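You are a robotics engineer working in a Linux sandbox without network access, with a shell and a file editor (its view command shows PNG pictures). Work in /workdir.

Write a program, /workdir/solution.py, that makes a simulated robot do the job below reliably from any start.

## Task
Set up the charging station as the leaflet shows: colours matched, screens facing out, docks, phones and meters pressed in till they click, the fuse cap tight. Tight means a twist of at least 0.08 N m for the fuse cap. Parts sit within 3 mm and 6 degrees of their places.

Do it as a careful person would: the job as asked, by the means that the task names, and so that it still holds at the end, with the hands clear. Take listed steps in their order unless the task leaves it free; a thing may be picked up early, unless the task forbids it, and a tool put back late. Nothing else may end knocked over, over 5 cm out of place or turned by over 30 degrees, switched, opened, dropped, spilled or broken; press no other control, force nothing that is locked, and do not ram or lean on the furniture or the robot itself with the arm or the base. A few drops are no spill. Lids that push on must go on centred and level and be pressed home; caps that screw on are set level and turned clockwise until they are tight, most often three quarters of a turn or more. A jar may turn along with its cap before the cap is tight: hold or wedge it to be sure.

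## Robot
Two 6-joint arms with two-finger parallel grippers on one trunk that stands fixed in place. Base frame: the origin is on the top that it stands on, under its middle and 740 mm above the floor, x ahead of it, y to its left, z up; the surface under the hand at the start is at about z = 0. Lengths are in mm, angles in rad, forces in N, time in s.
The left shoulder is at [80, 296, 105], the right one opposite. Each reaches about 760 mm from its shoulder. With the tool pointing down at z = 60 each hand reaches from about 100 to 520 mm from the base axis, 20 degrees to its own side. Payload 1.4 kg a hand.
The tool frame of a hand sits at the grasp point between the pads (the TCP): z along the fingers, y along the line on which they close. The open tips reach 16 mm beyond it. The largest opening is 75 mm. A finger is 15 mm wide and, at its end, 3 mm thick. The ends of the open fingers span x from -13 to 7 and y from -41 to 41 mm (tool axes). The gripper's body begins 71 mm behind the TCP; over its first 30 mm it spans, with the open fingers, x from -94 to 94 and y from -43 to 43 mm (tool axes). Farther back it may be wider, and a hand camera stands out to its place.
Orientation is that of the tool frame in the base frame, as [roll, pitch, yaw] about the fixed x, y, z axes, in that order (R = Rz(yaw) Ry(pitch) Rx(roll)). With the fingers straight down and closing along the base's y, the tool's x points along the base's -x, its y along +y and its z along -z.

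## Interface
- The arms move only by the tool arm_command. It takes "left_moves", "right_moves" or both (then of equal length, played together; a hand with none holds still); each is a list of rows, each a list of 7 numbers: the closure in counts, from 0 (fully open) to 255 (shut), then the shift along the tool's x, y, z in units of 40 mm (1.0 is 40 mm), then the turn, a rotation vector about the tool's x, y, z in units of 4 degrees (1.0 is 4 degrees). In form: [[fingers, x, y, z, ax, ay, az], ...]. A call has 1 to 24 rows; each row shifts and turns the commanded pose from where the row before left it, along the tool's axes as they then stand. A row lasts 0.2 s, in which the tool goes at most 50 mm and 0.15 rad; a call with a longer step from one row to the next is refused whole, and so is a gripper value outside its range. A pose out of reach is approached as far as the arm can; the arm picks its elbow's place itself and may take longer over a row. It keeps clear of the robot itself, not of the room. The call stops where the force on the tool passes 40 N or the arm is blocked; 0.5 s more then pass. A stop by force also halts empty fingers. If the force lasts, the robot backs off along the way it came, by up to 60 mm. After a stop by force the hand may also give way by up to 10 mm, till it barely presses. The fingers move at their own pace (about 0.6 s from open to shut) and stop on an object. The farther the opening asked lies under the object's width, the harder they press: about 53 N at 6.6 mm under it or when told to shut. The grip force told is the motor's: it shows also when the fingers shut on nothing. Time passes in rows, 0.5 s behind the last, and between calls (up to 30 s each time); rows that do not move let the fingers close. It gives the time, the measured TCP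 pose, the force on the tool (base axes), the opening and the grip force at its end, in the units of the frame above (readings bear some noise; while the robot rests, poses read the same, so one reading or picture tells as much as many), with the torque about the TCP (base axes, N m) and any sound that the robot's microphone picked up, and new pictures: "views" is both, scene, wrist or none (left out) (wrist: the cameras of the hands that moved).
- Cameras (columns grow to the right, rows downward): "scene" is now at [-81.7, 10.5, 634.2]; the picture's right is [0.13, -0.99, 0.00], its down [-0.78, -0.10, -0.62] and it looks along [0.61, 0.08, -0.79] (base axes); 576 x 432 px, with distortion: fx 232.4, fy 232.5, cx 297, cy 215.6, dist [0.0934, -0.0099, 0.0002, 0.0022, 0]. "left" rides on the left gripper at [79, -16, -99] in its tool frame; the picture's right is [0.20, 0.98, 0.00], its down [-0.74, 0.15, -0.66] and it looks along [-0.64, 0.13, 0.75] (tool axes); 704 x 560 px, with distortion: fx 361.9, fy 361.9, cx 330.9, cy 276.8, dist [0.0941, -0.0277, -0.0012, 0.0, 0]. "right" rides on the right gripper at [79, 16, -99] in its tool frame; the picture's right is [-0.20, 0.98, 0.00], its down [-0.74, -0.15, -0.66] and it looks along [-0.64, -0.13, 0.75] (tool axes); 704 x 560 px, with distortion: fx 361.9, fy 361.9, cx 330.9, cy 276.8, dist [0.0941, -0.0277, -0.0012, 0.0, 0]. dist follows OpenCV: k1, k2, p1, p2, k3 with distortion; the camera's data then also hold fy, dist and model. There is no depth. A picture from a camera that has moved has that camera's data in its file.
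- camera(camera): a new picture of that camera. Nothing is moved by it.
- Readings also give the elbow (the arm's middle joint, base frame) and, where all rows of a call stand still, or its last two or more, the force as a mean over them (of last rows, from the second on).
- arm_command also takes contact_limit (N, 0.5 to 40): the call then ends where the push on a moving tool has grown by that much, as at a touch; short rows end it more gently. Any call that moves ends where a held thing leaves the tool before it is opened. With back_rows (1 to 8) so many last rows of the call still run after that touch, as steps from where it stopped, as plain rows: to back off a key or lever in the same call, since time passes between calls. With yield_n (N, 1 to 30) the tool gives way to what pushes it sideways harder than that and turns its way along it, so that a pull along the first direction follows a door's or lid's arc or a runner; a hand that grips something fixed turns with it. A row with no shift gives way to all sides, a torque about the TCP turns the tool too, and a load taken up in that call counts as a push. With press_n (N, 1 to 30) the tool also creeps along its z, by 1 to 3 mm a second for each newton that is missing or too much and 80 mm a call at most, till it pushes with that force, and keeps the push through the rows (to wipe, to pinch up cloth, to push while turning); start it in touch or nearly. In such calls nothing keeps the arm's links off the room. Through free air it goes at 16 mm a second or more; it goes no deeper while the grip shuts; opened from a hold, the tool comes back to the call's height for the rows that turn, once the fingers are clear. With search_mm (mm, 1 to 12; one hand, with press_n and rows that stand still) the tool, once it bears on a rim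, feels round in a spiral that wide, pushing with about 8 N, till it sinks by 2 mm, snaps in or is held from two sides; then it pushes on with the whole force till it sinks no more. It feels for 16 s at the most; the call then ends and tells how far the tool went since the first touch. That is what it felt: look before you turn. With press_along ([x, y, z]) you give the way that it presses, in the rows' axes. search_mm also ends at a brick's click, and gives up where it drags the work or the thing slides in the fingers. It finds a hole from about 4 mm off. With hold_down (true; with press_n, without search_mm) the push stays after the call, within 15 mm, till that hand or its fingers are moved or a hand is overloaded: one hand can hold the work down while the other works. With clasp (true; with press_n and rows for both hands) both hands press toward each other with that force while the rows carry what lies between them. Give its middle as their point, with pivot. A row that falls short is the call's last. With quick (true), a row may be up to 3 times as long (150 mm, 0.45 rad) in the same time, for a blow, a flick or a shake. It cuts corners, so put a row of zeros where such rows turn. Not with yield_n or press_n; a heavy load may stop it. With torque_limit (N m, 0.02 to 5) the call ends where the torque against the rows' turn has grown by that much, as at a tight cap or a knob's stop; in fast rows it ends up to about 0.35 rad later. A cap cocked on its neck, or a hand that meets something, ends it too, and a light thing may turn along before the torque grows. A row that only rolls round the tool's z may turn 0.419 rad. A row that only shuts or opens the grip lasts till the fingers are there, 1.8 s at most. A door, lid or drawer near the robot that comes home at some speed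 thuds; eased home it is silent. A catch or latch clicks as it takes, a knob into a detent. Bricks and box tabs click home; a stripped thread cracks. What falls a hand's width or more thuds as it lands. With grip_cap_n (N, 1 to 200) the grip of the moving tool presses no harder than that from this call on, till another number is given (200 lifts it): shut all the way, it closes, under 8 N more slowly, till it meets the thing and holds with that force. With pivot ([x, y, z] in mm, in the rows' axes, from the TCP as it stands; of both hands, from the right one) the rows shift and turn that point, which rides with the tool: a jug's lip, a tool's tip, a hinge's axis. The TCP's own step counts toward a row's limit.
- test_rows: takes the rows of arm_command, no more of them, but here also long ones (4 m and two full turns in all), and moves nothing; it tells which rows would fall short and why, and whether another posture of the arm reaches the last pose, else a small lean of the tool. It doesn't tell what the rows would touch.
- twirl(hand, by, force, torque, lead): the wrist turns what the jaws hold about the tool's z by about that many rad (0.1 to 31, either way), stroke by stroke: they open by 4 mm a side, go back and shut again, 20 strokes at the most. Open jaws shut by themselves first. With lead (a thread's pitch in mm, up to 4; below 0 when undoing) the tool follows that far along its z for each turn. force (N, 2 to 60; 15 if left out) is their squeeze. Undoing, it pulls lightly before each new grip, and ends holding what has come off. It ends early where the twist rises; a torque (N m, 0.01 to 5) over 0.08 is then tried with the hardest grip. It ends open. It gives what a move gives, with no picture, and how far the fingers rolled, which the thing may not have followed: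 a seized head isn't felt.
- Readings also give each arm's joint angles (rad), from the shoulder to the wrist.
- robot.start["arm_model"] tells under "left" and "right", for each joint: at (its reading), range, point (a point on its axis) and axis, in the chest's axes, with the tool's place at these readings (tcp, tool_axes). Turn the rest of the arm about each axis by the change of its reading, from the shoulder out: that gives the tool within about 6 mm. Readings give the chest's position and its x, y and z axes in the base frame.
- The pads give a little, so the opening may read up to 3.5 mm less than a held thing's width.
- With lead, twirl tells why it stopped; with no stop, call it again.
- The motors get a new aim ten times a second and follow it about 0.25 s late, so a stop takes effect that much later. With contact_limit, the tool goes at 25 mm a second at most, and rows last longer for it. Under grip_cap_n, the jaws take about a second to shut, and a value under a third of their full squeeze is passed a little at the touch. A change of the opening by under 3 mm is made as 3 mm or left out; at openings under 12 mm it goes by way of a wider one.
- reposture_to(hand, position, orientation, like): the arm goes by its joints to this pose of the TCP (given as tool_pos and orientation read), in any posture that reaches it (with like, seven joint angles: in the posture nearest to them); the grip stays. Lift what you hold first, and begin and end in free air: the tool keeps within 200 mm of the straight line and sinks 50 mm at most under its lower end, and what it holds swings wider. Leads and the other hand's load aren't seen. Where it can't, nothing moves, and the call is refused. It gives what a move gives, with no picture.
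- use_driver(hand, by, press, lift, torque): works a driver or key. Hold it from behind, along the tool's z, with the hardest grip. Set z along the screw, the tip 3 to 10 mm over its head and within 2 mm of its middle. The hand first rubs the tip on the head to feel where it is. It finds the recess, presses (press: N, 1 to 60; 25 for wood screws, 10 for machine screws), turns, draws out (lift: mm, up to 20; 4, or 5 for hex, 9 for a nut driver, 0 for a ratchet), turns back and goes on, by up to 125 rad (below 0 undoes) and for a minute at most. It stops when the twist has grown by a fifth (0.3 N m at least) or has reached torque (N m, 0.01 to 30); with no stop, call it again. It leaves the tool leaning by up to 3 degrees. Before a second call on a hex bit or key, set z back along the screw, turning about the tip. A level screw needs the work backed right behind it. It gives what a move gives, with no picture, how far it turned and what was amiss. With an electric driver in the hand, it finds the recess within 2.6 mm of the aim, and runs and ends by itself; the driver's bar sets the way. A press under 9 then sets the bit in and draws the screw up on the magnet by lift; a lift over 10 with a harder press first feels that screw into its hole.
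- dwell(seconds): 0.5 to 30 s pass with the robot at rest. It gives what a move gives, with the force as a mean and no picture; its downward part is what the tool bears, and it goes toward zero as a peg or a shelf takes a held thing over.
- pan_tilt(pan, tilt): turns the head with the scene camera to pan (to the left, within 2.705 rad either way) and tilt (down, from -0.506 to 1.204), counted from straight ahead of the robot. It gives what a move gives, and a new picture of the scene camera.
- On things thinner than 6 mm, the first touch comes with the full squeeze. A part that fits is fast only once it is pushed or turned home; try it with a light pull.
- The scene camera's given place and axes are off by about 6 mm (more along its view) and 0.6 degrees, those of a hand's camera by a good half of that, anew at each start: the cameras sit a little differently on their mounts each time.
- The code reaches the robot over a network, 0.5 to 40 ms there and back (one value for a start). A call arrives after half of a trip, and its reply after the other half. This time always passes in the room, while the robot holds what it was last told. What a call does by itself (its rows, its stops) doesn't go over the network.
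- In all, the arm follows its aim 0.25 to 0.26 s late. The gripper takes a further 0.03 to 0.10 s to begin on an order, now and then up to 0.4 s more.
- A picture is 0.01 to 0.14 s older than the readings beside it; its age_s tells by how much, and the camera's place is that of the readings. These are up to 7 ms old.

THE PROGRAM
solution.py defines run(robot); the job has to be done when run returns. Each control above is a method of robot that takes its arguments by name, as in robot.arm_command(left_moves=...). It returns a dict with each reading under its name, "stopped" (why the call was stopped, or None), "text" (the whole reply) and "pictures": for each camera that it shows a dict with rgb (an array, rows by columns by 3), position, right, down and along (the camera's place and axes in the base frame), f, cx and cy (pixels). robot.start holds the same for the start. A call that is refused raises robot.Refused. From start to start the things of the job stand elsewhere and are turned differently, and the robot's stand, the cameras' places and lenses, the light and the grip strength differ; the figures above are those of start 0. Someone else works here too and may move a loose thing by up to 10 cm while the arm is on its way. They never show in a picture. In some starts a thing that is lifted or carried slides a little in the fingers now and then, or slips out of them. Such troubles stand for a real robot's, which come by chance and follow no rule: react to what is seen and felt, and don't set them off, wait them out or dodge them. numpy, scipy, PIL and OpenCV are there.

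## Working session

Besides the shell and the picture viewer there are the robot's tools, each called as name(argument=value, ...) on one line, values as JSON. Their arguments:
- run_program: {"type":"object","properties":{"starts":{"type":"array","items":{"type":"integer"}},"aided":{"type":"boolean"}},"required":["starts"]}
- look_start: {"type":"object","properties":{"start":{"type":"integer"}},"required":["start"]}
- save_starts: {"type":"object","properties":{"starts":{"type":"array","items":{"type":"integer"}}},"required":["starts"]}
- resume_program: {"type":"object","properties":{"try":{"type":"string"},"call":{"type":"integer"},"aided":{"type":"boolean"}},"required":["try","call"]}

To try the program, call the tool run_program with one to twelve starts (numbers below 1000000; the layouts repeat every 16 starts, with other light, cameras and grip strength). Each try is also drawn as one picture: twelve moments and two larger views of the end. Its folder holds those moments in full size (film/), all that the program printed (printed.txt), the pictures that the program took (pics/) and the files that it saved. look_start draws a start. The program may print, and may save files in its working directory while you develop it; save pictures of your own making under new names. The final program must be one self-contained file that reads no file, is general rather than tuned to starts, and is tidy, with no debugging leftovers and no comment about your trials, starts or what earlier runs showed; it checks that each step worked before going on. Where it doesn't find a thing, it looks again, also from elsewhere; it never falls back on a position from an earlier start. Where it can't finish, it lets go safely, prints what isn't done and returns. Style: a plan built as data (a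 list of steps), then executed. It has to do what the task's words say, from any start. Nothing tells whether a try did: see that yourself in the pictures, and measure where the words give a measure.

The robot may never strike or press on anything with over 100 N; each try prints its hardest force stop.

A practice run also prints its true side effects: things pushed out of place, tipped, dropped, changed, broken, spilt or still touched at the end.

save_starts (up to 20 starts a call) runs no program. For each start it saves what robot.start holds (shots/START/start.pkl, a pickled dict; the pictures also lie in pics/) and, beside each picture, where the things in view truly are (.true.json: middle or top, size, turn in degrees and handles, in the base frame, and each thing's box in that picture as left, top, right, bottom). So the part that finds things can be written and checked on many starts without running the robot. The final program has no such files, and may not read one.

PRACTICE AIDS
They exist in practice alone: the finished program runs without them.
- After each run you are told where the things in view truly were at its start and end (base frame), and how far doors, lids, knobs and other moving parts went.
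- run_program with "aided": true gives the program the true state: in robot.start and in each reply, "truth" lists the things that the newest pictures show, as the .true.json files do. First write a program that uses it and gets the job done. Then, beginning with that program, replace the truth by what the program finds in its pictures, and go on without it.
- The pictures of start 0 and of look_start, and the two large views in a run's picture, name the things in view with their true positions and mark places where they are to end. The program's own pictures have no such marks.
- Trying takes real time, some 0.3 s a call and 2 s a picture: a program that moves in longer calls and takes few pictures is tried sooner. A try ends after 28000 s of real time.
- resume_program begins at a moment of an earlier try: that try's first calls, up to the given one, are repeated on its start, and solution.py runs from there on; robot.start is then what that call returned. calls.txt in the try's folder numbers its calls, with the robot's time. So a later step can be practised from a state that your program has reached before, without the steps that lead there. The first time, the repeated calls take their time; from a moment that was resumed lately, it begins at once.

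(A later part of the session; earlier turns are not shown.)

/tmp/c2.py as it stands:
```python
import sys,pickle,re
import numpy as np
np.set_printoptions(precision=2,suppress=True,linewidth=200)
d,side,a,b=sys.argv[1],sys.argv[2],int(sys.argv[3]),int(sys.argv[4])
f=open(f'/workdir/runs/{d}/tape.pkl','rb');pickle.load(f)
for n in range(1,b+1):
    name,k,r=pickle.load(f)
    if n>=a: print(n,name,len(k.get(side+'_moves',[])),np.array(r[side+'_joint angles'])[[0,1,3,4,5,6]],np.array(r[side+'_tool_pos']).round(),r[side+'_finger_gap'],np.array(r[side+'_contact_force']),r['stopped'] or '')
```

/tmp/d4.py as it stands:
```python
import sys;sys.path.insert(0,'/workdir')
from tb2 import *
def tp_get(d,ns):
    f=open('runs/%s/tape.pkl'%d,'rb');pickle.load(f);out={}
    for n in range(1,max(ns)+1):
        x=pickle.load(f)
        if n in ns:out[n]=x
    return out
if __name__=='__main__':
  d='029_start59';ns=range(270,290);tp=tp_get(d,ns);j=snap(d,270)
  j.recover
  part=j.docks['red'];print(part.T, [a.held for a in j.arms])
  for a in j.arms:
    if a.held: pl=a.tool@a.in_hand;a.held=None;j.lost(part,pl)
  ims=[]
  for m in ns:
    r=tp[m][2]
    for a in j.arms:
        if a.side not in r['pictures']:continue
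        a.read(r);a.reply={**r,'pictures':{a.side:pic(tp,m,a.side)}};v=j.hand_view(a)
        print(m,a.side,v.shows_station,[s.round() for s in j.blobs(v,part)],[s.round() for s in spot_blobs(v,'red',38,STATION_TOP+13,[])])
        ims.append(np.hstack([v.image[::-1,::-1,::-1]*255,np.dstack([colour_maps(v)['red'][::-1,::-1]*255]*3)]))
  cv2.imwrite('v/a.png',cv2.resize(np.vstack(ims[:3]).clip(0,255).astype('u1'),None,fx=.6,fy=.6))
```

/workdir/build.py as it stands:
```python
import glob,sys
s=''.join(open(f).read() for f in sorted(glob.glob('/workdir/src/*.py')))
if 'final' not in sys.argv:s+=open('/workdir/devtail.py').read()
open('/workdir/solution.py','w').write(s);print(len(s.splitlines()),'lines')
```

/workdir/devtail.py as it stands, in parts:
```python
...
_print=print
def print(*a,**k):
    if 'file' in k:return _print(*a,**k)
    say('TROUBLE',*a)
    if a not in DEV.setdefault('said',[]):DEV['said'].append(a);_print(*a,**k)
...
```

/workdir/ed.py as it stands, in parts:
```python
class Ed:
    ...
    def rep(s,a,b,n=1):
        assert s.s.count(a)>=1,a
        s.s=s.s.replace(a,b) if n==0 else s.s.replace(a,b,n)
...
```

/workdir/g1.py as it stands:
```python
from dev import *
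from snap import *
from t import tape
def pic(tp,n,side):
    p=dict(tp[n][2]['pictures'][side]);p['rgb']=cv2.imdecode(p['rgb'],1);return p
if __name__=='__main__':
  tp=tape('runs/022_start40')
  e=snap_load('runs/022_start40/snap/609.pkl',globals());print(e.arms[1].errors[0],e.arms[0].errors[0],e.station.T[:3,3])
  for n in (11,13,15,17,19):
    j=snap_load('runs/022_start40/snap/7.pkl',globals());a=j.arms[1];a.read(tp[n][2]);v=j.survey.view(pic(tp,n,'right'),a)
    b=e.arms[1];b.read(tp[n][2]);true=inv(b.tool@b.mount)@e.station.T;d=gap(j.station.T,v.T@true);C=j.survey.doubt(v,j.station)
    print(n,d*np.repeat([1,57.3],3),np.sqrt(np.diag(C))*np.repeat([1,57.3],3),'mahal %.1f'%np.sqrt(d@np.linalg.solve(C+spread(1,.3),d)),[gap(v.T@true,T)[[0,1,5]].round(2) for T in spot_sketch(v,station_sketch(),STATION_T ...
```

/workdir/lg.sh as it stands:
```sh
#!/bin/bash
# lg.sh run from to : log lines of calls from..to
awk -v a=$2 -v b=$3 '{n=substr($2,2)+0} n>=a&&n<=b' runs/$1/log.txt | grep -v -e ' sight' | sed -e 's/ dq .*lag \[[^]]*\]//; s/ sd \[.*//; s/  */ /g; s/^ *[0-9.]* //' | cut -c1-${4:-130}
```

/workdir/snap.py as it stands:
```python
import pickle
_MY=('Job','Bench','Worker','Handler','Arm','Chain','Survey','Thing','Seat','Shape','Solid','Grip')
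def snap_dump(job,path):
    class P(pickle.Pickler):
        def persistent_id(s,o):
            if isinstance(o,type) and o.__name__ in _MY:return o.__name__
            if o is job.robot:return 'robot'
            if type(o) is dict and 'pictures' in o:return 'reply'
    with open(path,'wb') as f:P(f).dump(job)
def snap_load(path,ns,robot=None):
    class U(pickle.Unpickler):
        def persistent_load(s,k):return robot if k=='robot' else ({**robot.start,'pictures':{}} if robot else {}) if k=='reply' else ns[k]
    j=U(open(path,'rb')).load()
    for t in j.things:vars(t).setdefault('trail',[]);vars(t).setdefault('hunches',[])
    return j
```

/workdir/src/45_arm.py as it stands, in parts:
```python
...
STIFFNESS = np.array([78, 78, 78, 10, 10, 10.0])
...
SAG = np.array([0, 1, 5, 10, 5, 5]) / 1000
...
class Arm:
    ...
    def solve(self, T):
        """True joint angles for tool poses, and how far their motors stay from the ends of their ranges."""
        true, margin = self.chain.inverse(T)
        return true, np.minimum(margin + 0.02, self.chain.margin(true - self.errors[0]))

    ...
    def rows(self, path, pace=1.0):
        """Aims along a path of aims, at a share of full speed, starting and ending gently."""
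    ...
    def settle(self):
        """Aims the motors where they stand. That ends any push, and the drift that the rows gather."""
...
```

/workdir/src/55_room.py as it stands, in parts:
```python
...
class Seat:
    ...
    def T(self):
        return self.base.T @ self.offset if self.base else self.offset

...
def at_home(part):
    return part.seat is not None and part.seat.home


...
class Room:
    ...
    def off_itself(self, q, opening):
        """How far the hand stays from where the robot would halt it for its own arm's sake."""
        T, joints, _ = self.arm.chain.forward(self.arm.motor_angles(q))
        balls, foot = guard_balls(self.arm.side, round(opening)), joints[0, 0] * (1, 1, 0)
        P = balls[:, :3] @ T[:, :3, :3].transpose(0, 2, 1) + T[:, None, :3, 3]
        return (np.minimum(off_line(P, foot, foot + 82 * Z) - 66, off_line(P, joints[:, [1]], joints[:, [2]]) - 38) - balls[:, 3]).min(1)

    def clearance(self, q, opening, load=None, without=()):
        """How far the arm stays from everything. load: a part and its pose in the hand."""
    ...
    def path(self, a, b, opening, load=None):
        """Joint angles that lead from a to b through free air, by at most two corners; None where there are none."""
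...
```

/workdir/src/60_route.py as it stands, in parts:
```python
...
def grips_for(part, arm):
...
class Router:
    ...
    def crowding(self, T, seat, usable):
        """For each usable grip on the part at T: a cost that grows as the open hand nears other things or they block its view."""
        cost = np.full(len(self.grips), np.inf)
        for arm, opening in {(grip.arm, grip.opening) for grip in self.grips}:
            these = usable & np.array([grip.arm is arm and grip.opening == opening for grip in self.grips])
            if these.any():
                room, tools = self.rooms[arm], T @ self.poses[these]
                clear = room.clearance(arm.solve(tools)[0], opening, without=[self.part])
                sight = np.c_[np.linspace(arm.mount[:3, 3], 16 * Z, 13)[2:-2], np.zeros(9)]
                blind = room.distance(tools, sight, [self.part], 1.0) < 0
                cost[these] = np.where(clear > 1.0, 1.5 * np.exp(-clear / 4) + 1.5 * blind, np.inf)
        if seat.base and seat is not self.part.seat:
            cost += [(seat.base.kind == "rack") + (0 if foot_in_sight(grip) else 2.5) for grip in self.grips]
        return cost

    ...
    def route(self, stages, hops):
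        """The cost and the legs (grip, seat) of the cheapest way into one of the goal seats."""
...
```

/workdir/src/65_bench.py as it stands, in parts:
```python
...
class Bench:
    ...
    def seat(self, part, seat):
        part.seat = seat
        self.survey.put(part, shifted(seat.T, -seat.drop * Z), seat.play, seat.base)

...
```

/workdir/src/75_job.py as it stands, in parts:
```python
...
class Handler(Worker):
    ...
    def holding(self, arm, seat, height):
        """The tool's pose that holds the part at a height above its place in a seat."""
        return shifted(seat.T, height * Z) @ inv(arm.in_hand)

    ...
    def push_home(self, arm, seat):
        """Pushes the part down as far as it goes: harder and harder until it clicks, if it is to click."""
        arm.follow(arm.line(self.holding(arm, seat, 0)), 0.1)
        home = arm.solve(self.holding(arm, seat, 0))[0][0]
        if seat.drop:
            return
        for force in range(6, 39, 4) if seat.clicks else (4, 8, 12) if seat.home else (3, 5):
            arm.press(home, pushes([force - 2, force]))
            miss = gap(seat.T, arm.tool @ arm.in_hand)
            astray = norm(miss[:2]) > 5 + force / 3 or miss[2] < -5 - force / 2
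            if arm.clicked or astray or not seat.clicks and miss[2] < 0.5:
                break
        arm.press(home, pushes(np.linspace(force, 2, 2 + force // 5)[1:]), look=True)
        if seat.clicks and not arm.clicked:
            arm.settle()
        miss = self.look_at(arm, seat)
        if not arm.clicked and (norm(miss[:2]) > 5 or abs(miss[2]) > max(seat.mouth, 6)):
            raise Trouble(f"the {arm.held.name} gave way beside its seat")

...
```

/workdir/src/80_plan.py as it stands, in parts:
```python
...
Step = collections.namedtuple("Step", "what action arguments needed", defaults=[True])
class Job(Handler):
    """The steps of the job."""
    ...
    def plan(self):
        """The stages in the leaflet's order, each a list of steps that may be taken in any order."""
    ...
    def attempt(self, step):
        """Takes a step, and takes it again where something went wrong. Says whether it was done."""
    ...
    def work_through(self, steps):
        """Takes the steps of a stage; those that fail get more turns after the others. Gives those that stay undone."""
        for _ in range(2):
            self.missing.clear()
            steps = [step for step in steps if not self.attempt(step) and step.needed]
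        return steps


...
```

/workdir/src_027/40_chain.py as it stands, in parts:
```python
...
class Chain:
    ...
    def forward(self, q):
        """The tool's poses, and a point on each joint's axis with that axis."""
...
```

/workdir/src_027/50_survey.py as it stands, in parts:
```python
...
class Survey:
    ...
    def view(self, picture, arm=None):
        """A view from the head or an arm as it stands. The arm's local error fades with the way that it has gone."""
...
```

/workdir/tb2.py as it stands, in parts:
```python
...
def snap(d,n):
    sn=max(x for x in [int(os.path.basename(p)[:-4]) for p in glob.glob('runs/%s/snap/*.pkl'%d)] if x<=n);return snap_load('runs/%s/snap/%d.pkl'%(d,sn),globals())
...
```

```bash
cd /workdir && ./lg.sh 029_start61 272 305 120 | grep -v -e ' fit station' -e ' held ' | head -40; python /tmp/c2.py 029_start63 left 538 544 | cut -c1-150;  python /tmp/c2.py 029_start63 left 1015 1028 | cut -c1-150; python - <<'E'
import sys;sys.path.insert(0,'/workdir');sys.path.insert(0,'/tmp')
from d4 import *
tp=tp_get('029_start63',[541,542,543]);j=snap('029_start63',530)
print(j.arms[0].chain.range.T)
for n in (542,543):print([l for l in tp[n][2]['text'].splitlines() if not l.startswith(('left','right','clock','chest','head'))],np.array(tp[n][1]['left_moves']))
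E
```

```text
#272 fingers 51.3 51.2 0.1
#273 move l 0.25 err [ 1.24 -0.69 -0.45] 
#273 fit red dock ok 84 0.83 [ 1.05 0.25 -1.09 -0.04 0.27 1.09]
#273 ROUTE red dock [450.54 112.45 28.96] 1 [('left', 't36 z25 w40', array([450.32, 112.4 ]))]
#275 move l 1.0 err [-0.25 -1.47 0.19] 
#275 fit red dock ok 88 0.84 [ 0.66 0.05 -0.33 -0.03 -0.28 0.36]
#276 move l 0.3 err [-2.36 -0.7 -3.49] 
#276 fit red dock ok 103 0.82 [ 0.52 0.05 -0.1 0. 0.51 -0.05]
#277 move l 0.2 err [ 0.1 -1.21 -0.52] 
#278 fingers 0 39.1 56.4
#279 move l 0.15 err [ 0.12 -0.07 0.25] 
#280 move l 0.3 err [-0.23 -0.22 0.43] 
#282 move l 0.7 err [-0.86 -1.21 -1.59] 
#282 miss [-14.4 -1.98 44.27 -0.23 -0.86 0.31] depth 8.5 F [-1.2 0.7 -1.5]
#284 move l 0.2 err [ 0.72 -1.64 1.09] 
#285 move l 0.1 err [ 0.19 0.06 -1.86] 
#285 miss [-0.41 0.36 13.55 0.06 -0.03 -0.37] depth 8.5 F [-0.7 -0.1 0.2]
#287 lower [-0.2 0.1 -1.7] F [-1.7 0.2 1.5]
#287 miss [ 0.03 0.26 6.6 0.34 0.47 -0.41] depth 8.5 F [-1.7 0.2 1.5]
#288 wiggle 4.0 [ 0.79 1.09 -3.67] F [ 0.3 -0.9 -0.4] 
#288 miss [ 0.45 0.18 2.97 0.23 0.26 -0.35] depth 8.5 F [ 0.3 -0.9 -0.4]
#289 move l 0.1 err [ 0.5 -0.64 1.97] 
#290 press 6 [-0.25 -0.1 0.43] F [-0.6 0.1 7. ] 
#291 press 10 [-1.48 0.57 -0.29] F [ 0.4 0.5 12.8] 
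#292 press 14 [-2.58 1.37 -1.81] F [-0.8 -0.8 18.5] 
#293 press 18 [-4.58 2.72 -4.82] F [-0.8 0.3 21.9] 
#294 TEXT arm_command None ['heard: snap']
#294 press 22 [-5.91 4. -9.34] F [ 0.2 -0.9 24.6] 
#295 press 18.0 [-0.05 -0.31 -0.6 ] F [-1.7 1. 0.3] 
#295 miss [ 0.6 -0.27 0.33 -0.45 -0.85 -0.17] depth 8.5 F [-1.7 1. 0.3]
#297 fingers 51.1 51.0 0.0
#298 move l 0.25 err [ 1.68 -0.9 -0.14] 
#298 fit red dock ok 88 0.84 [ 0.93 0.04 -0.1 -0.15 0.19 0.93]
#298 STEP the yellow dock
#300 move l 1.0 err [-1.76 -0.6 -0.56] 
#300 fit yellow dock ok 110 0.90 [-0.01 -0.08 -0.09 -0.04 0.21 -0.06]
#300 ROUTE yellow dock [380.06 373.17 0.32] 97 [('left', 't32 z25 w28', array([259.68, 45.26])), ('left', 't32 z25 w40',
#302 move l 1.0 err [0.3 0.3 0.86] 
#302 fit yellow dock ok 159 0.81 [-1.21 0.96 -0.18 0.35 0.39 -0.09]
#303 move l 0.3 err [-1.57 -0.73 -2.23] 
538 arm_command 6 [-0.04 -0.41  2.41  0.5   1.57 -0.01] [329. 311.  78.] 23.1 [ 0.5 -1.5  2.3] 
539 arm_command 3 [-0.04 -0.4   2.41  0.51  1.58 -0.01] [329. 310.  77.] 23.1 [-0.7  0.6  8.7] 
540 arm_command 3 [-0.03 -0.4   2.41  0.51  1.58 -0.01] [328. 310.  76.] 23.1 [ 0.3  0.3 13.1] 
541 arm_command 3 [-0.03 -0.39  2.42  0.51  1.57 -0.01] [326. 310.  73.] 23.1 [ 0.   1.1 16.6] 
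542 arm_command 3 [-0.04 -0.39  2.42  0.51  1.57 -0.01] [326. 310.  73.] 23.1 [ 0.3  0.3 16.3] 
543 arm_command 5 [-0.04 -0.39  2.42  0.51  1.57 -0.01] [326. 310.  73.] 23.1 [ 0.1  0.3 16.4] 
544 arm_command 6 [-0.04 -0.39  2.42  0.51  1.57 -0.01] [326. 310.  73.] 23.1 [ 0.   0.1 17. ] 
1015 arm_command 5 [-0.05 -0.36  2.34  0.58  1.56 -0.01] [331. 311.  84.] 23.1 [-1.4  0.4  0.7] 
1016 arm_command 5 [-0.04 -0.39  2.4   0.52  1.57 -0.01] [330. 310.  79.] 23.1 [1.7 0.9 2.2] 
1017 arm_command 3 [-0.04 -0.39  2.4   0.52  1.57 -0.01] [329. 311.  78.] 23.1 [-0.4  0.   9.2] 
1018 arm_command 3 [-0.04 -0.38  2.4   0.52  1.57 -0.01] [328. 310.  76.] 23.1 [-0.6 -0.6 12.4] 
1019 arm_command 3 [-0.04 -0.38  2.4   0.53  1.57 -0.01] [326. 310.  73.] 23.1 [ 0.   0.6 16.2] 
1020 arm_command 3 [-0.04 -0.38  2.4   0.53  1.57 -0.01] [326. 310.  72.] 23.1 [ 0.6 -0.5 18.3] 
1021 arm_command 5 [-0.04 -0.38  2.4   0.53  1.57 -0.01] [326. 310.  72.] 23.1 [ 0.7  0.  18.8] 
1022 arm_command 6 [-0.04 -0.38  2.4   0.53  1.57 -0.01] [326. 310.  72.] 23.1 [-1.   0.  19.1] 
1023 arm_command 6 [-0.04 -0.38  2.4   0.53  1.57 -0.01] [326. 310.  72.] 23.1 [-0.4 -0.1 18.7] 
1024 arm_command 7 [-0.04 -0.38  2.4   0.53  1.57 -0.01] [326. 310.  73.] 23.1 [-1.1 -0.1 18.2] 
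1025 arm_command 8 [-0.04 -0.38  2.4   0.53  1.57 -0.01] [326. 310.  73.] 23.1 [-0.1  0.3 18.6] 
1026 arm_command 13 [-0.04 -0.38  2.4   0.53  1.57 -0.01] [326. 310.  73.] 23.1 [-0.8  0.1 19.2] 
1027 reposture_to 0 [-0.04 -0.39  2.4   0.51  1.57 -0.01] [330. 311.  77.] 23.1 [-0.5 -1.9  2.2] 
[[-2.58 -1.54  0.03 -1.54  0.03 -2.06]
 [ 3.02  2.06  3.05  1.54  3.11  2.06]]
[] [[255.     0.26   0.     0.03  -0.01   0.58   0.01]
 [255.     0.25   0.     0.03  -0.01   0.57   0.01]
 [255.     0.     0.     0.     0.     0.     0.  ]]
[] [[255.     0.92   0.01   0.07  -0.05   1.94   0.02]
 [255.     0.89   0.01   0.07  -0.05   1.94   0.03]
 [255.     0.87   0.01   0.08  -0.05   1.94   0.04]
 [255.     0.25   0.     0.03  -0.01   0.57   0.01]
 [255.     0.     0.     0.     0.     0.     0.  ]]Traceback (most recent call last):
  File "/tmp/c2.py", line 8, in <module>
    if n>=a: print(n,name,len(k.get(side+'_moves',[])),np.array(r[side+'_joint angles'])[[0,1,3,4,5,6]],np.array(r[side+'_tool_pos']).round(),r[side+'_finger_gap'],np.array(r[side+'_contact_force']),r['stopped'] or '')
                                                                ~^^^^^^^^^^^^^^^^^^^^^^
KeyError: 'left_joint angles'
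```

```bash
cd /workdir && cat src/40_chain.py; ./lg.sh 029_start63 1002 1031 120 | grep -e press -e TEXT
```

```text
# ---------------------------------------------------------------- kinematics

JOINTS = [0, 1, 3, 4, 5, 6]
STRAIGHT = 0.3  # an elbow that is bent less than this does not move smoothly


class Chain:
    """The six joints of one arm. Every method takes a stack of joint angles or poses."""

    def __init__(self, start, side):
        model = start["arm_model"][side]
        axes, origin = np.array(start["chest axes"]), np.array(start["chest position"])
        self.home, self.range = np.array(model["at"])[JOINTS], np.array(model["range"])[JOINTS]
        self.points = np.array(model["point"])[JOINTS] @ axes + origin
        self.axes = unit(np.array(model["axis"])[JOINTS] @ axes)
        self.tool = pose(np.array(model["tcp"]) @ axes + origin,
                         Rotation.from_matrix((np.array(model["tool_axes"]) @ axes).T).as_matrix())
        p, a = self.points, self.axes
        wrist = p[5] + a[5] * ((p[4] - p[5]) @ a[5])
        self.wrist, self.roll_axis = apply(inv(self.tool), wrist), a[5] @ self.tool[:3, :3]
        self.bearing = np.arctan2(-a[1, 0], a[1, 1])
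        self.links = [self.in_plane(v, self.bearing) for v in np.diff([*p[:4], wrist], axis=0)]
        self.bend_axis = self.in_plane(a[4], self.bearing)
        self.handed = np.sign(np.cross(a[1], a[5]) @ a[4])

    @staticmethod
    def in_plane(v, bearing):
        return v[..., 0] * np.cos(bearing) + v[..., 1] * np.sin(bearing) - 1j * v[..., 2]

    def forward(self, q):
        """The tool's poses, and a point on each joint's axis with that axis."""
        q = np.atleast_2d(q)
        R, shift, points, axes = np.eye(3)[None], np.zeros((1, 3)), [], []
        for p, a, angle in zip(self.points, self.axes, (q - self.home).T):
            at = R @ p + shift
            R = R @ rot(a, angle)
            shift = at - R @ p
            points.append(R @ p + shift)
            axes.append(R @ a)
        T = np.tile(np.eye(4), (len(q), 1, 1))
        T[:, :3, :3], T[:, :3, 3] = R, shift
        return T @ self.tool, np.stack(points, 1), np.stack(axes, 1)

    def jacobian(self, q, at=(0, 0, 0)):
        """Shift of a point of the tool and turn of the tool, in base axes, for each joint."""
        T, points, axes = self.forward(q)
        lever = (T[:, :3, :3] @ np.asarray(at, float) + T[:, :3, 3])[:, None] - points
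        return np.concatenate([np.cross(axes, lever), axes], 2).transpose(0, 2, 1)

    def own_weight(self, q):
        """Torque of the arm's weight about each joint, in N m."""
        T, p, axes = self.forward(q)
        on_tool = [T[:, :3, :3] @ v + T[:, :3, 3] for v in (self.wrist, self.wrist * (1, 1, 0.55))]
        masses = zip((1.3, 1.0, 0.45, 0.4, 0.7), [(p[:, 1] + p[:, 2]) / 2, (p[:, 2] + p[:, 3]) / 2, p[:, 4], *on_tool])
        return sum((np.cross(centre[:, None] - p, -9.81e-3 * kg * Z) * axes).sum(2) * (np.arange(6) <= k + 1)
                   for k, (kg, centre) in enumerate(masses))

    def inverse(self, T):
        """Joint angles, elbow up, and by how much they stay within their ranges (below 0: out of reach)."""
        T = np.reshape(T, (-1, 4, 4))
        R, a = T[:, :3, :3], self.axes
        shoulder, upper, fore, hand = self.links
        wrist = T[:, :3, 3] + R @ self.wrist - self.points[0]
        bearing = np.arctan2(wrist[:, 1], wrist[:, 0])
        across = np.stack([-np.sin(bearing), np.cos(bearing), 0 * bearing], 1)
        pitch = np.angle(self.in_plane(self.handed * np.cross(across, R @ self.roll_axis), bearing) / self.bend_axis)
        span = self.in_plane(wrist, bearing) - hand * np.exp(1j * pitch) - shoulder
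        cosine = (abs(span) ** 2 - abs(upper) ** 2 - abs(fore) ** 2) / (2 * abs(upper * fore))
        crook = np.arccos(np.clip(cosine, -1, 1))
        elbow = crook - np.angle(fore / upper)
        lift = np.angle(span / (upper + fore * np.exp(1j * elbow)))
        swing = bearing - self.bearing
        rest = (rot(Z, swing) @ rot(a[1], pitch)).transpose(0, 2, 1) @ R @ self.tool[:3, :3].T
        v = rest @ a[5]
        bend = np.arctan2(v @ np.cross(a[4], a[5]), v @ a[5])
        v = rot(a[4], -bend) @ rest @ a[4]
        roll = np.arctan2(v @ np.cross(a[5], a[4]), v @ a[4])
        q = self.home + np.stack([swing * a[0, 2], lift, elbow, pitch - lift - elbow, bend, roll], 1)
        q = self.range.mean(1) + wrap(q - self.range.mean(1))
        return q, np.minimum(self.margin(q), 0.4 * (crook - STRAIGHT) + np.minimum(1 - abs(cosine), 0))

    def margin(self, q):
        return np.minimum(q - self.range[:, 0], self.range[:, 1] - q).min(-1)


def tool_axes(yaw, tilt):
    """Fingers down, heading along yaw and tipped forward by tilt (both in degrees)."""
    return rot(Z, np.radians(yaw)) @ rot(Y, -np.radians(tilt)) @ DOWN
#1017 press 6 [-1.37 -0.14 0.09] F [-0.4 0. 9.2] 
#1018 press 10 [-2.36 -0.2 -1.57] F [-0.6 -0.6 12.4] 
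#1019 press 14 [-4.88 -0.43 -4.4 ] F [ 0. 0.6 16.2] 
#1020 press 18 [-5.49 -0.45 -5.04] F [ 0.6 -0.5 18.3] out of reach
#1021 press 22 [-5.49 -0.45 -5.04] F [ 0.7 0. 18.8] out of reach
#1022 press 26 [-5.49 -0.45 -5.04] F [-1. 0. 19.1] out of reach
#1023 press 30 [-5.49 -0.45 -5.04] F [-0.4 -0.1 18.7] out of reach
#1024 press 34 [-5.48 -0.45 -5. ] F [-1.1 -0.1 18.2] out of reach
#1025 press 38 [-5.48 -0.45 -5. ] F [-0.1 0.3 18.6] out of reach
#1026 press 33.5 [-5.48 -0.45 -5. ] F [-0.8 0.1 19.2] out of reach
#1027 TEXT reposture_to None ['heard: snap']
```

```bash
cd /workdir && python - <<'E'
import sys;sys.path.insert(0,'/workdir');sys.path.insert(0,'/tmp')
from d4 import *
tp=tp_get('029_start63',[541,542,543]);j=snap('029_start63',530)
for n in (542,543):print([l for l in tp[n][2]['text'].splitlines() if 'reach' in l])
E
sed -n 76,240p src/55_room.py; grep -c 'press.*out of reach' runs/02[5-9]_*/log.txt | grep -v ':0'
```

```text
["left hand out of reach, approached as far as the arm can: row 1 (row 1: the arm would meet the robot's body; short by 5.0 mm and 0.017 rad)"]
["left hand out of reach, approached as far as the arm can: row 1 (row 1: the arm would meet the robot's body; short by 36.0 mm and 0.14 rad)"]
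        self.balls = np.concatenate([skin(T, half, self.radius / 8 + 2) for T, half in self.blocks])
        self.roughness = spread(0.1, 0.06) if kind == "station" else spread(0.3, np.degrees(0.3 / self.radius))


class Seat:
    """A place for a part on a base thing (None: the bench). The hand sets the part in by depth; let go, it sinks by drop.

    The way in is narrow from the height mouth down. A part is to end in its home.
    """

    def __init__(self, base, offset, depth=0.0, play=spread((1.5, 1.5, 0.5), (1, 1, 3)), home=False, clicks=False,
                 drop=0.0, mouth=None):
        self.base, self.offset, self.depth, self.play = base, offset, depth, play
        self.home, self.clicks, self.drop, self.mouth = home, clicks, drop, mouth or depth

    @property
    def T(self):
        return self.base.T @ self.offset if self.base else self.offset

    def but(self, **changes):
        other = copy.copy(self)
        vars(other).update(changes)
        return other

    def turned(self, yaw):
        return self.but(offset=self.offset @ pose(R=rot(Z, yaw)))

    def loosely(self):
        """The same place for a part that is not pressed home."""
        short = 2.0 * self.clicks
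        return self.but(offset=shifted(self.offset, short * Z), depth=self.depth - short, mouth=self.mouth - short,
                        home=False, clicks=False)

    def same(self, other):
        return other is not None and other.base is self.base and norm(other.offset[:2, 3] - self.offset[:2, 3]) < 1


def at_home(part):
    return part.seat is not None and part.seat.home


def face_of(T):
    """Of the ways that a part can lie, the one nearest to a pose."""
    return max(FACES, key=lambda face: face[2] @ T[2, :3])


def resting(part, R, spot, yaw):
    """The pose of a part that is turned by R and then by yaw, and touches the ground at a spot."""
    R = rot(Z, yaw) @ R
    return pose(spot - np.r_[R[:2] @ part.middle, (part.corners @ R[2]).min()], R)


class Room:
    """What an arm has to keep off. The fixed parts are given from the station, which stands among them."""

    AROUND_STATION = [block((-900, 900), (-900, 900), (-200, -STATION_TOP + MAT)),
                      block((330, 500), (-900, 900), (-50, 900)), block((-900, 500), (-800, -630), (-50, 900)),
                      block((-250, 330), (520, 900), (-50, 70)), block((130, 330), (500, 900), (-50, 230)),
                      block((5, 35), (-218, 182), (-40, -26))]
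    AROUND_ROBOT = [block((-130, 55), (-50, 50), (0, 700)), block((10, 105), (255, 345), (0, 140)),
                    block((10, 105), (-345, -255), (0, 140))]

    def __init__(self, arm, other_hand, things, survey):
        self.arm, station = arm, things[0]
        self.blocks = [(None, station.T @ T, half) for T, half in self.AROUND_STATION]
        self.blocks += [(None, T, half) for T, half in self.AROUND_ROBOT]
        self.blocks.append((None, *block((-100, 115), (-70, 70), (-215, 20), other_hand)))
        for thing in things:
            if thing.T is not None:
                grow = np.clip(1.5 * survey.sway(thing, station) - 3, 0, 20) * np.array([1, 1, 0.2])
                self.blocks += [(thing, thing.T @ T, half + grow) for T, half in thing.blocks]

    def with_thing(self, thing, T):
        """The same room with one thing elsewhere."""
        room = copy.copy(self)
        room.blocks = [b for b in self.blocks if b[0] is not thing] + [(thing, T @ B, half) for B, half in thing.blocks]
        return room

    def distance(self, T, balls, without=(), limit=40.0, floor=True):
        """How far a group of balls, at each of the poses T, stays from everything (up to a limit)."""
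        out = np.full(len(T), limit)
        middle = (balls[:, :3].min(0) + balls[:, :3].max(0)) / 2
        centres, size = T[:, :3, :3] @ middle + T[:, :3, 3], (norm(balls[:, :3] - middle) + balls[:, 3]).max()
        P = (balls[:, :3] @ T[:, :3, :3].transpose(0, 2, 1) + T[:, None, :3, 3]).astype(np.float32)
        for thing, place, half in self.blocks[not floor:]:
            if thing is None or thing not in without:
                near = depth_in(centres, place, half) < size + out
                if near.any():
                    out[near] = np.minimum(out[near], (depth_in(P[near], place, half) - balls[:, 3]).min(1))
        return out

    def off_itself(self, q, opening):
        """How far the hand stays from where the robot would halt it for its own arm's sake."""
        T, joints, _ = self.arm.chain.forward(self.arm.motor_angles(q))
        balls, foot = guard_balls(self.arm.side, round(opening)), joints[0, 0] * (1, 1, 0)
        P = balls[:, :3] @ T[:, :3, :3].transpose(0, 2, 1) + T[:, None, :3, 3]
        return (np.minimum(off_line(P, foot, foot + 82 * Z) - 66, off_line(P, joints[:, [1]], joints[:, [2]]) - 38) - balls[:, 3]).min(1)

    def clearance(self, q, opening, load=None, without=()):
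        """How far the arm stays from everything. load: a part and its pose in the hand."""
        T, joints, _ = self.arm.chain.forward(q)
        without = (*without, load[0]) if load else without
        out = np.min([self.distance(T, balls, without) for balls in hand_balls(self.arm.side, round(opening))], 0)
        links = np.stack([joints[:, 2], (joints[:, 2] + joints[:, 3]) / 2, joints[:, 3], joints[:, 4]], 1)
        out = np.minimum(out, np.min([depth_in(links, place, half) for _, place, half in self.blocks], (0, 2)) - 42)
        out = np.minimum(out, self.off_itself(q, opening))
        return np.minimum(out, self.distance(T @ load[1], load[0].balls, without)) if load else out

    def way_out(self, T, opening, load=None, rise=0.0, least=1.0):
        """Tool poses that lead from T, first straight up by rise, into free air; None where there are none."""
        start = shifted(T, rise * Z)
        if rise:
            q, margin = self.arm.solve([shifted(T, h * Z) for h in np.linspace(0, rise, 4)])
            if margin.min() < 0.01 or self.clearance(q, opening, without=load[:1] if load else ()).min() < least:
                return None
        back = unit((T[:3, 0] - T[:3, 2]) * (1, 1, 0))
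        ways = unit([Z, Z + 0.5 * back, -T[:3, 2], Z + 1.2 * back, 0.3 * Z + back])
        lengths = np.arange(0, 130, 6.0)
        q, margin = self.arm.solve([shifted(start, way * length) for way in ways for length in lengths])
        clear = np.where(margin > 0.01, self.clearance(q, opening, load), -9).reshape(len(ways), -1)
        fine = np.minimum.accumulate(clear, 1) >= np.minimum(least, clear[:, :1] - 0.3)
        cost = np.where(fine & (clear > FREE + 2), lengths + 8 * np.arange(len(ways))[:, None], np.inf)
        way, length = np.unravel_index(cost.argmin(), cost.shape)
        return [start, shifted(start, ways[way] * lengths[length])] if np.isfinite(cost.min()) and clear[0, 0] > least - 3 else None

    def passable(self, a, b, opening, load, least):
        count = int(travel(a, b) / 14) + 2
        return all(self.clearance(np.linspace(a, b, count)[part], opening, load).min() > least
                   for part in (slice(count // 2 % 6, None, 6), slice(None)))

    def path(self, a, b, opening, load=None):
        """Joint angles that lead from a to b through free air, by at most two corners; None where there are none."""
        least = min(FREE, self.clearance([a, b], opening, load).min() - 2)
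        if self.passable(a, b, opening, load, least):
            return [b]
        chance, count = np.random.default_rng(0), 260
        T = self.arm.chain.forward(a + (b - a) * chance.uniform(-0.2, 1.2, (count, 1)).clip(0, 1))[0]
        T[:, :3, 3] += chance.normal((-0.6, 0, 1), 0.9, (count, 3)) * chance.uniform(20, 110, (count, 1))
        q, margin = self.arm.solve(T)
        q = np.r_[q[margin > 0.03], self.arm.parked + chance.normal(0, 0.3, (30, 6))]
        q = q[(self.clearance(q, opening, load) > FREE + 8) & (self.arm.chain.margin(q) > 0.03)]
        q = q[np.argsort(travel(a, q) + travel(q, b))]
        first, last = [], []
        for corner in q[:90]:
            ends = [self.passable(corner, end, opening, load, least) for end in (a, b)]
            if all(ends):
                return [corner, b]
            pairs = [(corner, other) for other in last if ends[0]] + [(other, corner) for other in first if ends[1]]
            for one, two in sorted(pairs, key=lambda pair: travel(*pair))[:3]:
                if self.passable(one, two, opening, load, least):
                    return [one, two, b]
            first, last = first + [corner] * ends[0], last + [corner] * ends[1]
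        return None


def travel(a, b):
    """Roughly how far the hand goes between two sets of joint angles, in mm."""
    return norm((b - a) * (450, 420, 380, 260, 200, 130))
runs/029_start63/log.txt:126
```

```bash
cd /workdir && cat > /tmp/d6.py <<'E'
import sys;sys.path.insert(0,'/workdir')
from tb2 import *
j=snap('029_start63',495);part=j.meters[0];seat=j.seats['meter','red'];T=seat.T
for arm in j.arms:
    room=j.room(arm)
    for g in grips_for(part,arm):
        q,m=arm.solve(T@g.T)
        if m[0]>0.0:
            _,p,ax=arm.chain.forward(q);give=-np.cross(ax,T[:3,3]-p)[...,2]/1000*(1/STIFFNESS+SAG)
            print(arm.side,'t%.0f'%np.degrees(np.arccos(-g.T[2,2])),'m %.2f'%m[0],'clear %.0f'%room.clearance(q,g.opening,without=[part])[0],[int(room.off_itself(q+f*give,g.width)[0]) for f in (0,10,14,18,22,26,30,34)],give[0]*30)
E
python /tmp/d6.py
```

```text
left t0 m 0.34 clear -13 [81, 84, 85, 86, 87, 88, 89, 89] [-0.    0.11  0.11 -0.15 -0.   -0.  ]
left t4 m 0.41 clear -9 [82, 81, 80, 79, 78, 78, 77, 76] [-0.    0.11  0.12 -0.1  -0.   -0.  ]
left t8 m 0.48 clear -14 [82, 76, 74, 71, 69, 66, 64, 61] [-0.    0.11  0.13 -0.04 -0.   -0.  ]
left t12 m 0.55 clear -9 [81, 71, 66, 62, 58, 54, 50, 45] [-0.    0.11  0.14  0.02 -0.   -0.  ]
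left t16 m 0.62 clear -12 [78, 64, 58, 52, 46, 41, 35, 29] [-0.    0.11  0.14  0.08  0.   -0.  ]
left t20 m 0.65 clear -5 [75, 56, 48, 41, 33, 26, 19, 12] [-0.    0.11  0.15  0.13  0.   -0.  ]
left t24 m 0.68 clear 2 [69, 45, 36, 28, 20, 11, 3, -4] [-0.    0.11  0.16  0.19  0.   -0.  ]
left t28 m 0.70 clear 8 [61, 33, 23, 13, 4, -4, -13, -21] [-0.    0.11  0.17  0.25  0.   -0.  ]
left t32 m 0.73 clear 15 [55, 22, 10, -1, -12, -21, -29, -38] [-0.    0.11  0.18  0.3   0.01 -0.  ]
left t36 m 0.68 clear 23 [50, 12, -1, -15, -27, -38, -47, -52] [-0.    0.11  0.19  0.35  0.01 -0.  ]
left t40 m 0.61 clear 25 [46, 3, -12, -28, -42, -55, -64, -65] [-0.    0.11  0.2   0.4   0.01 -0.  ]
left t44 m 0.54 clear 25 [43, -2, -20, -38, -55, -69, -77, -71] [-0.    0.11  0.2   0.45  0.01 -0.  ]
left t48 m 0.47 clear 25 [42, -8, -28, -47, -64, -77, -76, -64] [-0.    0.11  0.21  0.5   0.01 -0.  ]
left t52 m 0.40 clear 26 [41, -12, -34, -54, -72, -78, -66, -74] [-0.    0.11  0.22  0.54  0.01 -0.  ]
left t56 m 0.33 clear 26 [42, -15, -39, -61, -77, -72, -70, -83] [-0.    0.11  0.23  0.59  0.01 -0.  ]
left t60 m 0.27 clear 26 [43, -18, -42, -65, -78, -65, -82, -70] [-0.    0.11  0.23  0.62  0.01 -0.  ]
left t64 m 0.20 clear 17 [45, -19, -45, -69, -76, -70, -79, -58] [-0.    0.11  0.24  0.66  0.01 -0.  ]
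left t68 m 0.13 clear 8 [47, -19, -46, -68, -71, -78, -70, -50] [-0.    0.11  0.24  0.69  0.01 -0.  ]
```

```bash
cd /workdir && cat > /tmp/e.py <<'E'
import sys;sys.path.insert(0,'/workdir')
from ed import Ed
with Ed('55_room.py') as e:
    e.rep('''    def clearance(self, q, opening, load=None, without=()):''','''    def push_lacking(self, q, point, opening):
        """By how many N a push down on a point stays under the hardest one, because its aim comes too near the arm itself."""
        _, joints, axes = self.arm.chain.forward(q)
        give = np.cross(point - joints, axes)[..., 2] / 1000 * (1 / STIFFNESS + SAG)
        return 4 * np.logical_or.accumulate([self.off_itself(q + force * give, opening) < 0 for force in range(10, 35, 4)]).sum(0)

    def clearance(self, q, opening, load=None, without=()):''')
with Ed('60_route.py') as e:
    e.rep('''        """For each usable grip on the part at T: a cost that grows as the open hand nears other things or they block its view."""''',
    '''        """For each usable grip on the part at T: a cost for things that are near the hand, block its view or limit its push."""''')
    e.rep('''                clear = room.clearance(arm.solve(tools)[0], opening, without=[self.part])
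''','''                q = arm.solve(tools)[0]
                clear = room.clearance(q, opening, without=[self.part])
''')
    e.rep('''                cost[these] = np.where(clear > 1.0, 1.5 * np.exp(-clear / 4) + 1.5 * blind, np.inf)
''','''                weak = room.push_lacking(q, T[:3, 3], opening - 11) if seat.clicks else 0
                cost[these] = np.where(clear > 1.0, 1.5 * np.exp(-clear / 4) + 1.5 * blind + 0.12 * weak, np.inf)
''')
with Ed('75_job.py') as e:
    e.rep('''        if seat.clicks and not arm.clicked:
            arm.settle()
''','''        if seat.clicks and not arm.clicked:
            arm.settle()
            self.setbacks[arm].append(self.holding(arm, seat, 0))
''')
E
python /tmp/e.py; python build.py; cat plantest.py | head -40; cat > /tmp/d6.py <<'E'
import sys;sys.path.insert(0,'/workdir')
from tb2 import *
for d in sorted(glob.glob('runs/029_*')):
  d=d[5:];L=[l for l in open('runs/%s/log.txt'%d) if ' ROUTE ' in l or ' STEP ' in l]
  out=[]
  for a,b in zip(L,L[1:]):
    if 'STEP' in a and 'ROUTE' in b and any(k in a for k in ("meter","phone")):
        n=int(b.split('#')[1].split()[0]);j=snap(d,n);w=a.split()
        kind=w[-1];bay=w[w.index('the')+1]
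        parts=[j.phones[bay]] if kind=='phone' else [m for m in j.meters if not at_home(m)]
        p,legs=j.route(parts,j.seats[kind,bay]);g,s=legs[-1];q=g.arm.solve(s.T@g.T)[0]
        old=b.split("'t")[-1].split()[0]
        out.append('%s%s:%s>%.0f/%d%s'%(bay[0],kind[0],old,np.degrees(np.arccos(-g.T[2,2])),j.room(g.arm).push_lacking(q,s.T[:3,3],g.width)[0],'+'*(len(legs)-1)))
  print(d,*out,flush=True)
E
timeout 550 python /tmp/d6.py
```

```text
2437 lines
from data import *
LAY=pickle.load(open('layouts.pkl','rb'))
def world(d):
    L=load(d)
    class R:start=L[0]['rep']
    b=Job(R);lay=LAY[d];z=np.zeros((6,6))
    b.survey.put(b.station,flat_pose(*lay['S'][:3,3]),z);b.survey.put(b.leaflet,lay['leaflet'],z)
    for k in RACKS:b.put(b.racks[k],lay[k],z)
    for ph,f in zip(b.phones.values(),(1,3,0,2)):b.seat(ph,Seat(b.racks['phone'],pose(RACKS['phone'][1][f]),24,SLOT_PLAY['phone']))
    for c in BAYS:b.put(b.docks[c],lay[c],z)
    b.put(b.cap,lay['dark'],z)
    for a in b.arms:a.q=a.parked
    return b
def desc(part,T,g):
    W=T@g.T;return '%s%.0f'%(g.arm.side[0],np.degrees(np.arccos(-W[2,2])))
if __name__=='__main__':
  for k in map(int,sys.argv[1:]):
    d=RUNS[k];b=world(d);t0=time.time();print('==',k,b.station.T[:2,3].round())
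    ff=lambda k:sorted(BAYS,key=lambda c:-norm(b.seats[k,c].T[:3,3]-b.racks[k].T[:3,3]))
    steps=[([b.fuse],b.seats['fuse']),([b.cap],b.seats['cap'])]+[(b.rests,b.seats['rest',c]) for c in ff('rest')]+[([b.docks[c]],b.seats['dock',c]) for c in BAYS]+[([b.phones[c]],b.seats['phone',c]) for c in ('green','red','blue','yellow')]+[(b.meters,b.seats['meter',c]) for c in ff('meter')]
    o=[]
    for parts,seat in steps:
        if parts is b.rests and not b.occupant(b.seats['rest',ff('rest')[0]]):
            for c,dk in b.docks.items():
                x,y,_=apply(inv(b.station.T),dk.T[:3,3])
                if x>60 and -230<y<200:
                    _,legs=b.route([dk],b.seats['dock',c],2);o.append('fetch '+desc(dk,dk.T,legs[0][0]));b.seat(dk,legs[0][1])
        t1=time.time();parts=[p for p in parts if p.seat.base is not b.station];part=parts[0]
        try:
            part,legs=b.route(parts,seat);T=part.T;txt=[]
            for g,s in legs:txt.append(desc(part,T,g));T=s.T
        except Trouble as e:txt=['NONE']
        b.seat(part,seat);o.append(part.kind[:2]+str(parts.index(part))*(len(parts)>1)+':'+'+'.join(txt)+('(%.0fs)'%(time.time()-t1) if time.time()-t1>3 else ''))
    print(' '.join(o),'%.0f s'%(time.time()-t0),flush=True)
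029_start48 gp:36>36/0 rp:28>28/0 bp:52>52/0 yp:32>32/0 rm:36>36/0 ym:36>36/0 gm:36>36/0 bm:36>36/0
029_start49 gp:40>40/0 rp:28>28/0 bp:56>56/0 yp:32>32/0 rm:36>36/0 ym:36>36/0 gm:32>32/0 bm:32>32/0
029_start53 gp:32>32/0 rp:28>28/0 bp:48>48/0 yp:32>32/0 rm:36>36/0 ym:36>36/0 gm:36>36/0 bm:32>32/0
029_start54 gp:28>28/0 rp:24>24/0 bp:36>36/0 yp:32>32/0 rm:32>32/0 ym:36>36/0 gm:36>36/0 bm:36>36/0
029_start55 gp:28>28/0 rp:28>28/0 bp:28>28/0 yp:28>28/0 rm:32>28/0 ym:36>32/0 gm:36>36/0 bm:36>36/0
029_start56 gp:28>28/0 rp:24>24/0 bp:32>32/0 yp:32>32/0 rm:32>28/0 ym:40>40/0 gm:36>36/0 bm:32>32/0
029_start57 gp:36>36/0 rp:28>28/0 bp:56>56/0 yp:32>32/0 rm:40>40/0 ym:36>36/0 gm:24>24/0 bm:32>32/0+
029_start58 gp:40>40/0 rp:28>28/0 bp:56>56/0 yp:32>32/0 rm:40>40/0 ym:36>36/0 gm:36>36/0 bm:32>32/0
029_start59 gp:32>32/0 bp:36>36/0 yp:28>28/0 rm:28>28/0 ym:36>36/0 gm:36>36/0 bm:36>36/0
029_start60 gp:28>28/0 rp:24>24/0 bp:36>36/0 yp:28>28/0 rm:36>36/0 ym:36>36/0 gm:36>36/0 bm:36>36/0
029_start61 gp:40>40/0 rp:28>28/0 bp:56>56/0 yp:36>36/0 rm:36>36/0 ym:36>36/0 gm:36>36/0 bm:32>32/0
029_start63 gp:24>24/0 rp:24>24/0 bp:28>28/0 yp:28>28/0 rm:36>24/4 ym:36>28/0+ gm:36>36/0+ bm:36>36/0+
```

```bash
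cd /workdir && cat runs/02[0-9]_*/log.txt | grep ' ROUTE ' | awk '{k=$4; if($5 !~ /^\[/) k=$5; c[k]++} END{for(k in c) print k,c[k]}'; grep -H 'slipped out' runs/02[0-9]_*/log.txt | grep TROUBLE | sed 's/runs.//; s/.log.txt: *[0-9.]* / /; s/TROUBLE//' | cut -c1-110; ls -d runs/02[0-9]_* | wc -l
```

```text
cap 51
rest 205
phone 177
meter 201
dock 442
fuse 44
022_start34 #349  the blue dock: the blue dock slipped out of the hand
022_start44 #281  the yellow dock: the yellow dock slipped out of the hand
022_start46 #323  the yellow dock: the yellow dock slipped out of the hand
027_start33 #122  the fuse cap: the fuse cap slipped out of the hand
027_start33 #569  the yellow bay's back rest: the back rest slipped out of the hand
027_start36 #317  the green dock: the green dock slipped out of the hand
027_start36 #449  the red phone: the red phone slipped out of the hand
028_start35 #333  the yellow dock: the yellow dock slipped out of the hand
028_start46 #345  the yellow dock: the yellow dock slipped out of the hand
029_start59 #270  the red dock: the red dock slipped out of the hand
029_start63 #363  the blue dock: the blue dock slipped out of the hand
51
```

```bash
cd /workdir && for x in 022_start34:349 022_start44:281 022_start46:323 027_start36:317 028_start35:333 028_start46:345 029_start59:270 029_start63:363; do d=${x%:*}; n=${x#*:}; echo "== $d"; ./lg.sh $d $((n-7)) $((n+1)) 110 | grep -e ' move ' -e fingers -e LOST -e TEXT -e lower -e wiggle -e press | sed 's/err .*//; s/TEXT arm_command//; s/the held thing.*//' | tr '\n' ';'; echo; done
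```

```text
== 022_start34
#342 move l 0.3 ;#343 move l 0.2 ;#344 move l 0.2 ;#345 fingers 0 27.2 49.5;#346 move l 0.15 ;#347 move l 0.3 ;#349  stopped in row 17 (left hand): ;#350 fingers 39.2 39.1 0.0;#350 LOST blue dock [278.13 282.23 26.61];
== 022_start44
#275 move l 1.0 ;#276 move l 0.3 ;#277 move l 0.2 ;#278 fingers 0 39.2 55.3;#279 move l 0.15 ;#281  stopped in row 7 (left hand): ;#282 fingers 51.2 50.8 0.0;#282 LOST yellow dock [346.15 114.34 64.89];
== 022_start46
#316 move l 1.0 ;#317 move l 0.3 ;#318 move l 0.2 ;#319 fingers 0 26.8 56.8;#320 move l 0.15 ;#321 move l 0.3 ;#323  stopped in row 15 (left hand): ;#324 fingers 38.8 39.1 0.0;#324 LOST yellow dock [282.71 355.04 62.64];
== 027_start36
#310 move l 0.3 ;#311 move l 0.2 ;#312 move l 0.2 ;#313 fingers 0 27.3 50.1;#314 move l 0.15 ;#315 move l 0.3 ;#317  stopped in row 16 (left hand): ;#318 fingers 39.3 39.0 0.0;#318 LOST green dock [203.75 263.56 43.19];
== 028_start35
#326 move l 1.0 ;#328 move l 1.0 ;#329 move l 0.3 ;#330 move l 0.2 ;#331 fingers 0 27.4 55.2;#332 move l 0.15 ;#333  stopped in row 3 (left hand): ;#334 fingers 39.4 39.0 0.1;#334 LOST yellow dock [213.56 3.68 25.83];
== 028_start46
#338 move l 0.2 ;#339 fingers 0 39.1 56.5;#340 move l 0.15 ;#341 move l 0.3 ;#344 move l 0.7 ;#345  stopped in row 4 (left hand): ;#346 fingers 51.1 51.1 0.0;#346 LOST yellow dock [198.81 455.34 10.77];
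== 029_start59
#263 move l 0.2 ;#264 move l 0.2 ;#265 fingers 0 39.0 53.8;#266 move l 0.15 ;#268 move l 0.7 ;#270  stopped in row 6 (left hand): ;#271 fingers 51.0 50.5 0.0;#271 LOST red dock [452.62 198.17 51.09];
== 029_start63
#356 move l 0.3 ;#357 move l 0.2 ;#358 fingers 0 39.0 58.8;#359 move l 0.15 ;#360 move l 0.3 ;#363  stopped in row 6 (left hand): ;#364 fingers 51.0 50.4 0.1;#364 LOST blue dock [262.37 207.95 73.83];
```

```bash
cd /workdir && cat > exp.py <<'E'
class Dropper:
    def __init__(s,r,n): s.r=r;s.start=r.start;s.Refused=r.Refused;s.count=None;s.rng=np.random.default_rng(n);s.done=set();s.job=None
    def __getattr__(s,name): return getattr(s.r,name)
    def arm_command(s,**k):
        side='left' if 'left_moves' in k else 'right';rows=k[side+'_moves']
        arm=s.job and s.job.arms[side=='right']
        if not(arm and arm.held and arm.held.kind=='dock' and arm.held.name not in s.done and not arm.clicked):
            s.count=None;return s.r.arm_command(**k)
        if s.count is None:s.count=int(s.rng.integers(8,50))
        if s.count>=len(rows):
            s.count-=len(rows);return s.r.arm_command(**k)
        cut=[list(r) for r in rows[:s.count+2]]
        for r in cut[s.count:]:r[0]=255*(1-(arm.width+7)/75)
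        s.done.add(arm.held.name);s.count=None
        s.r.arm_command(**{side+'_moves':cut[:24],'views':'none'})
        rep=s.r.arm_command(**{side+'_moves':[[255,0,0,0,0,0,0]],'views':'none'})
        return {**rep,'stopped':'left'}
def experiment(robot,n):
    robot=Dropper(robot,n)
    _sd=snap_dump
    job=Job(robot);robot.job=job
    job.attempt(Step("surveying the bench", job.survey_bench, ()))
    P=job.plan()
    undone=[st.what for stage in (P[0],P[4],P[5],P[6],P[9]) for st in job.work_through(stage)]
    _print('drops',len(robot.done),'undone',undone)
E
sed -i "s/^    say('TROUBLE',\*a)$/    say('TROUBLE',*a)\n    if os.path.exists('\/workdir\/exp.py') and 'slipped' in str(a):return/" devtail.py && python build.py
```

```text
2438 lines
```

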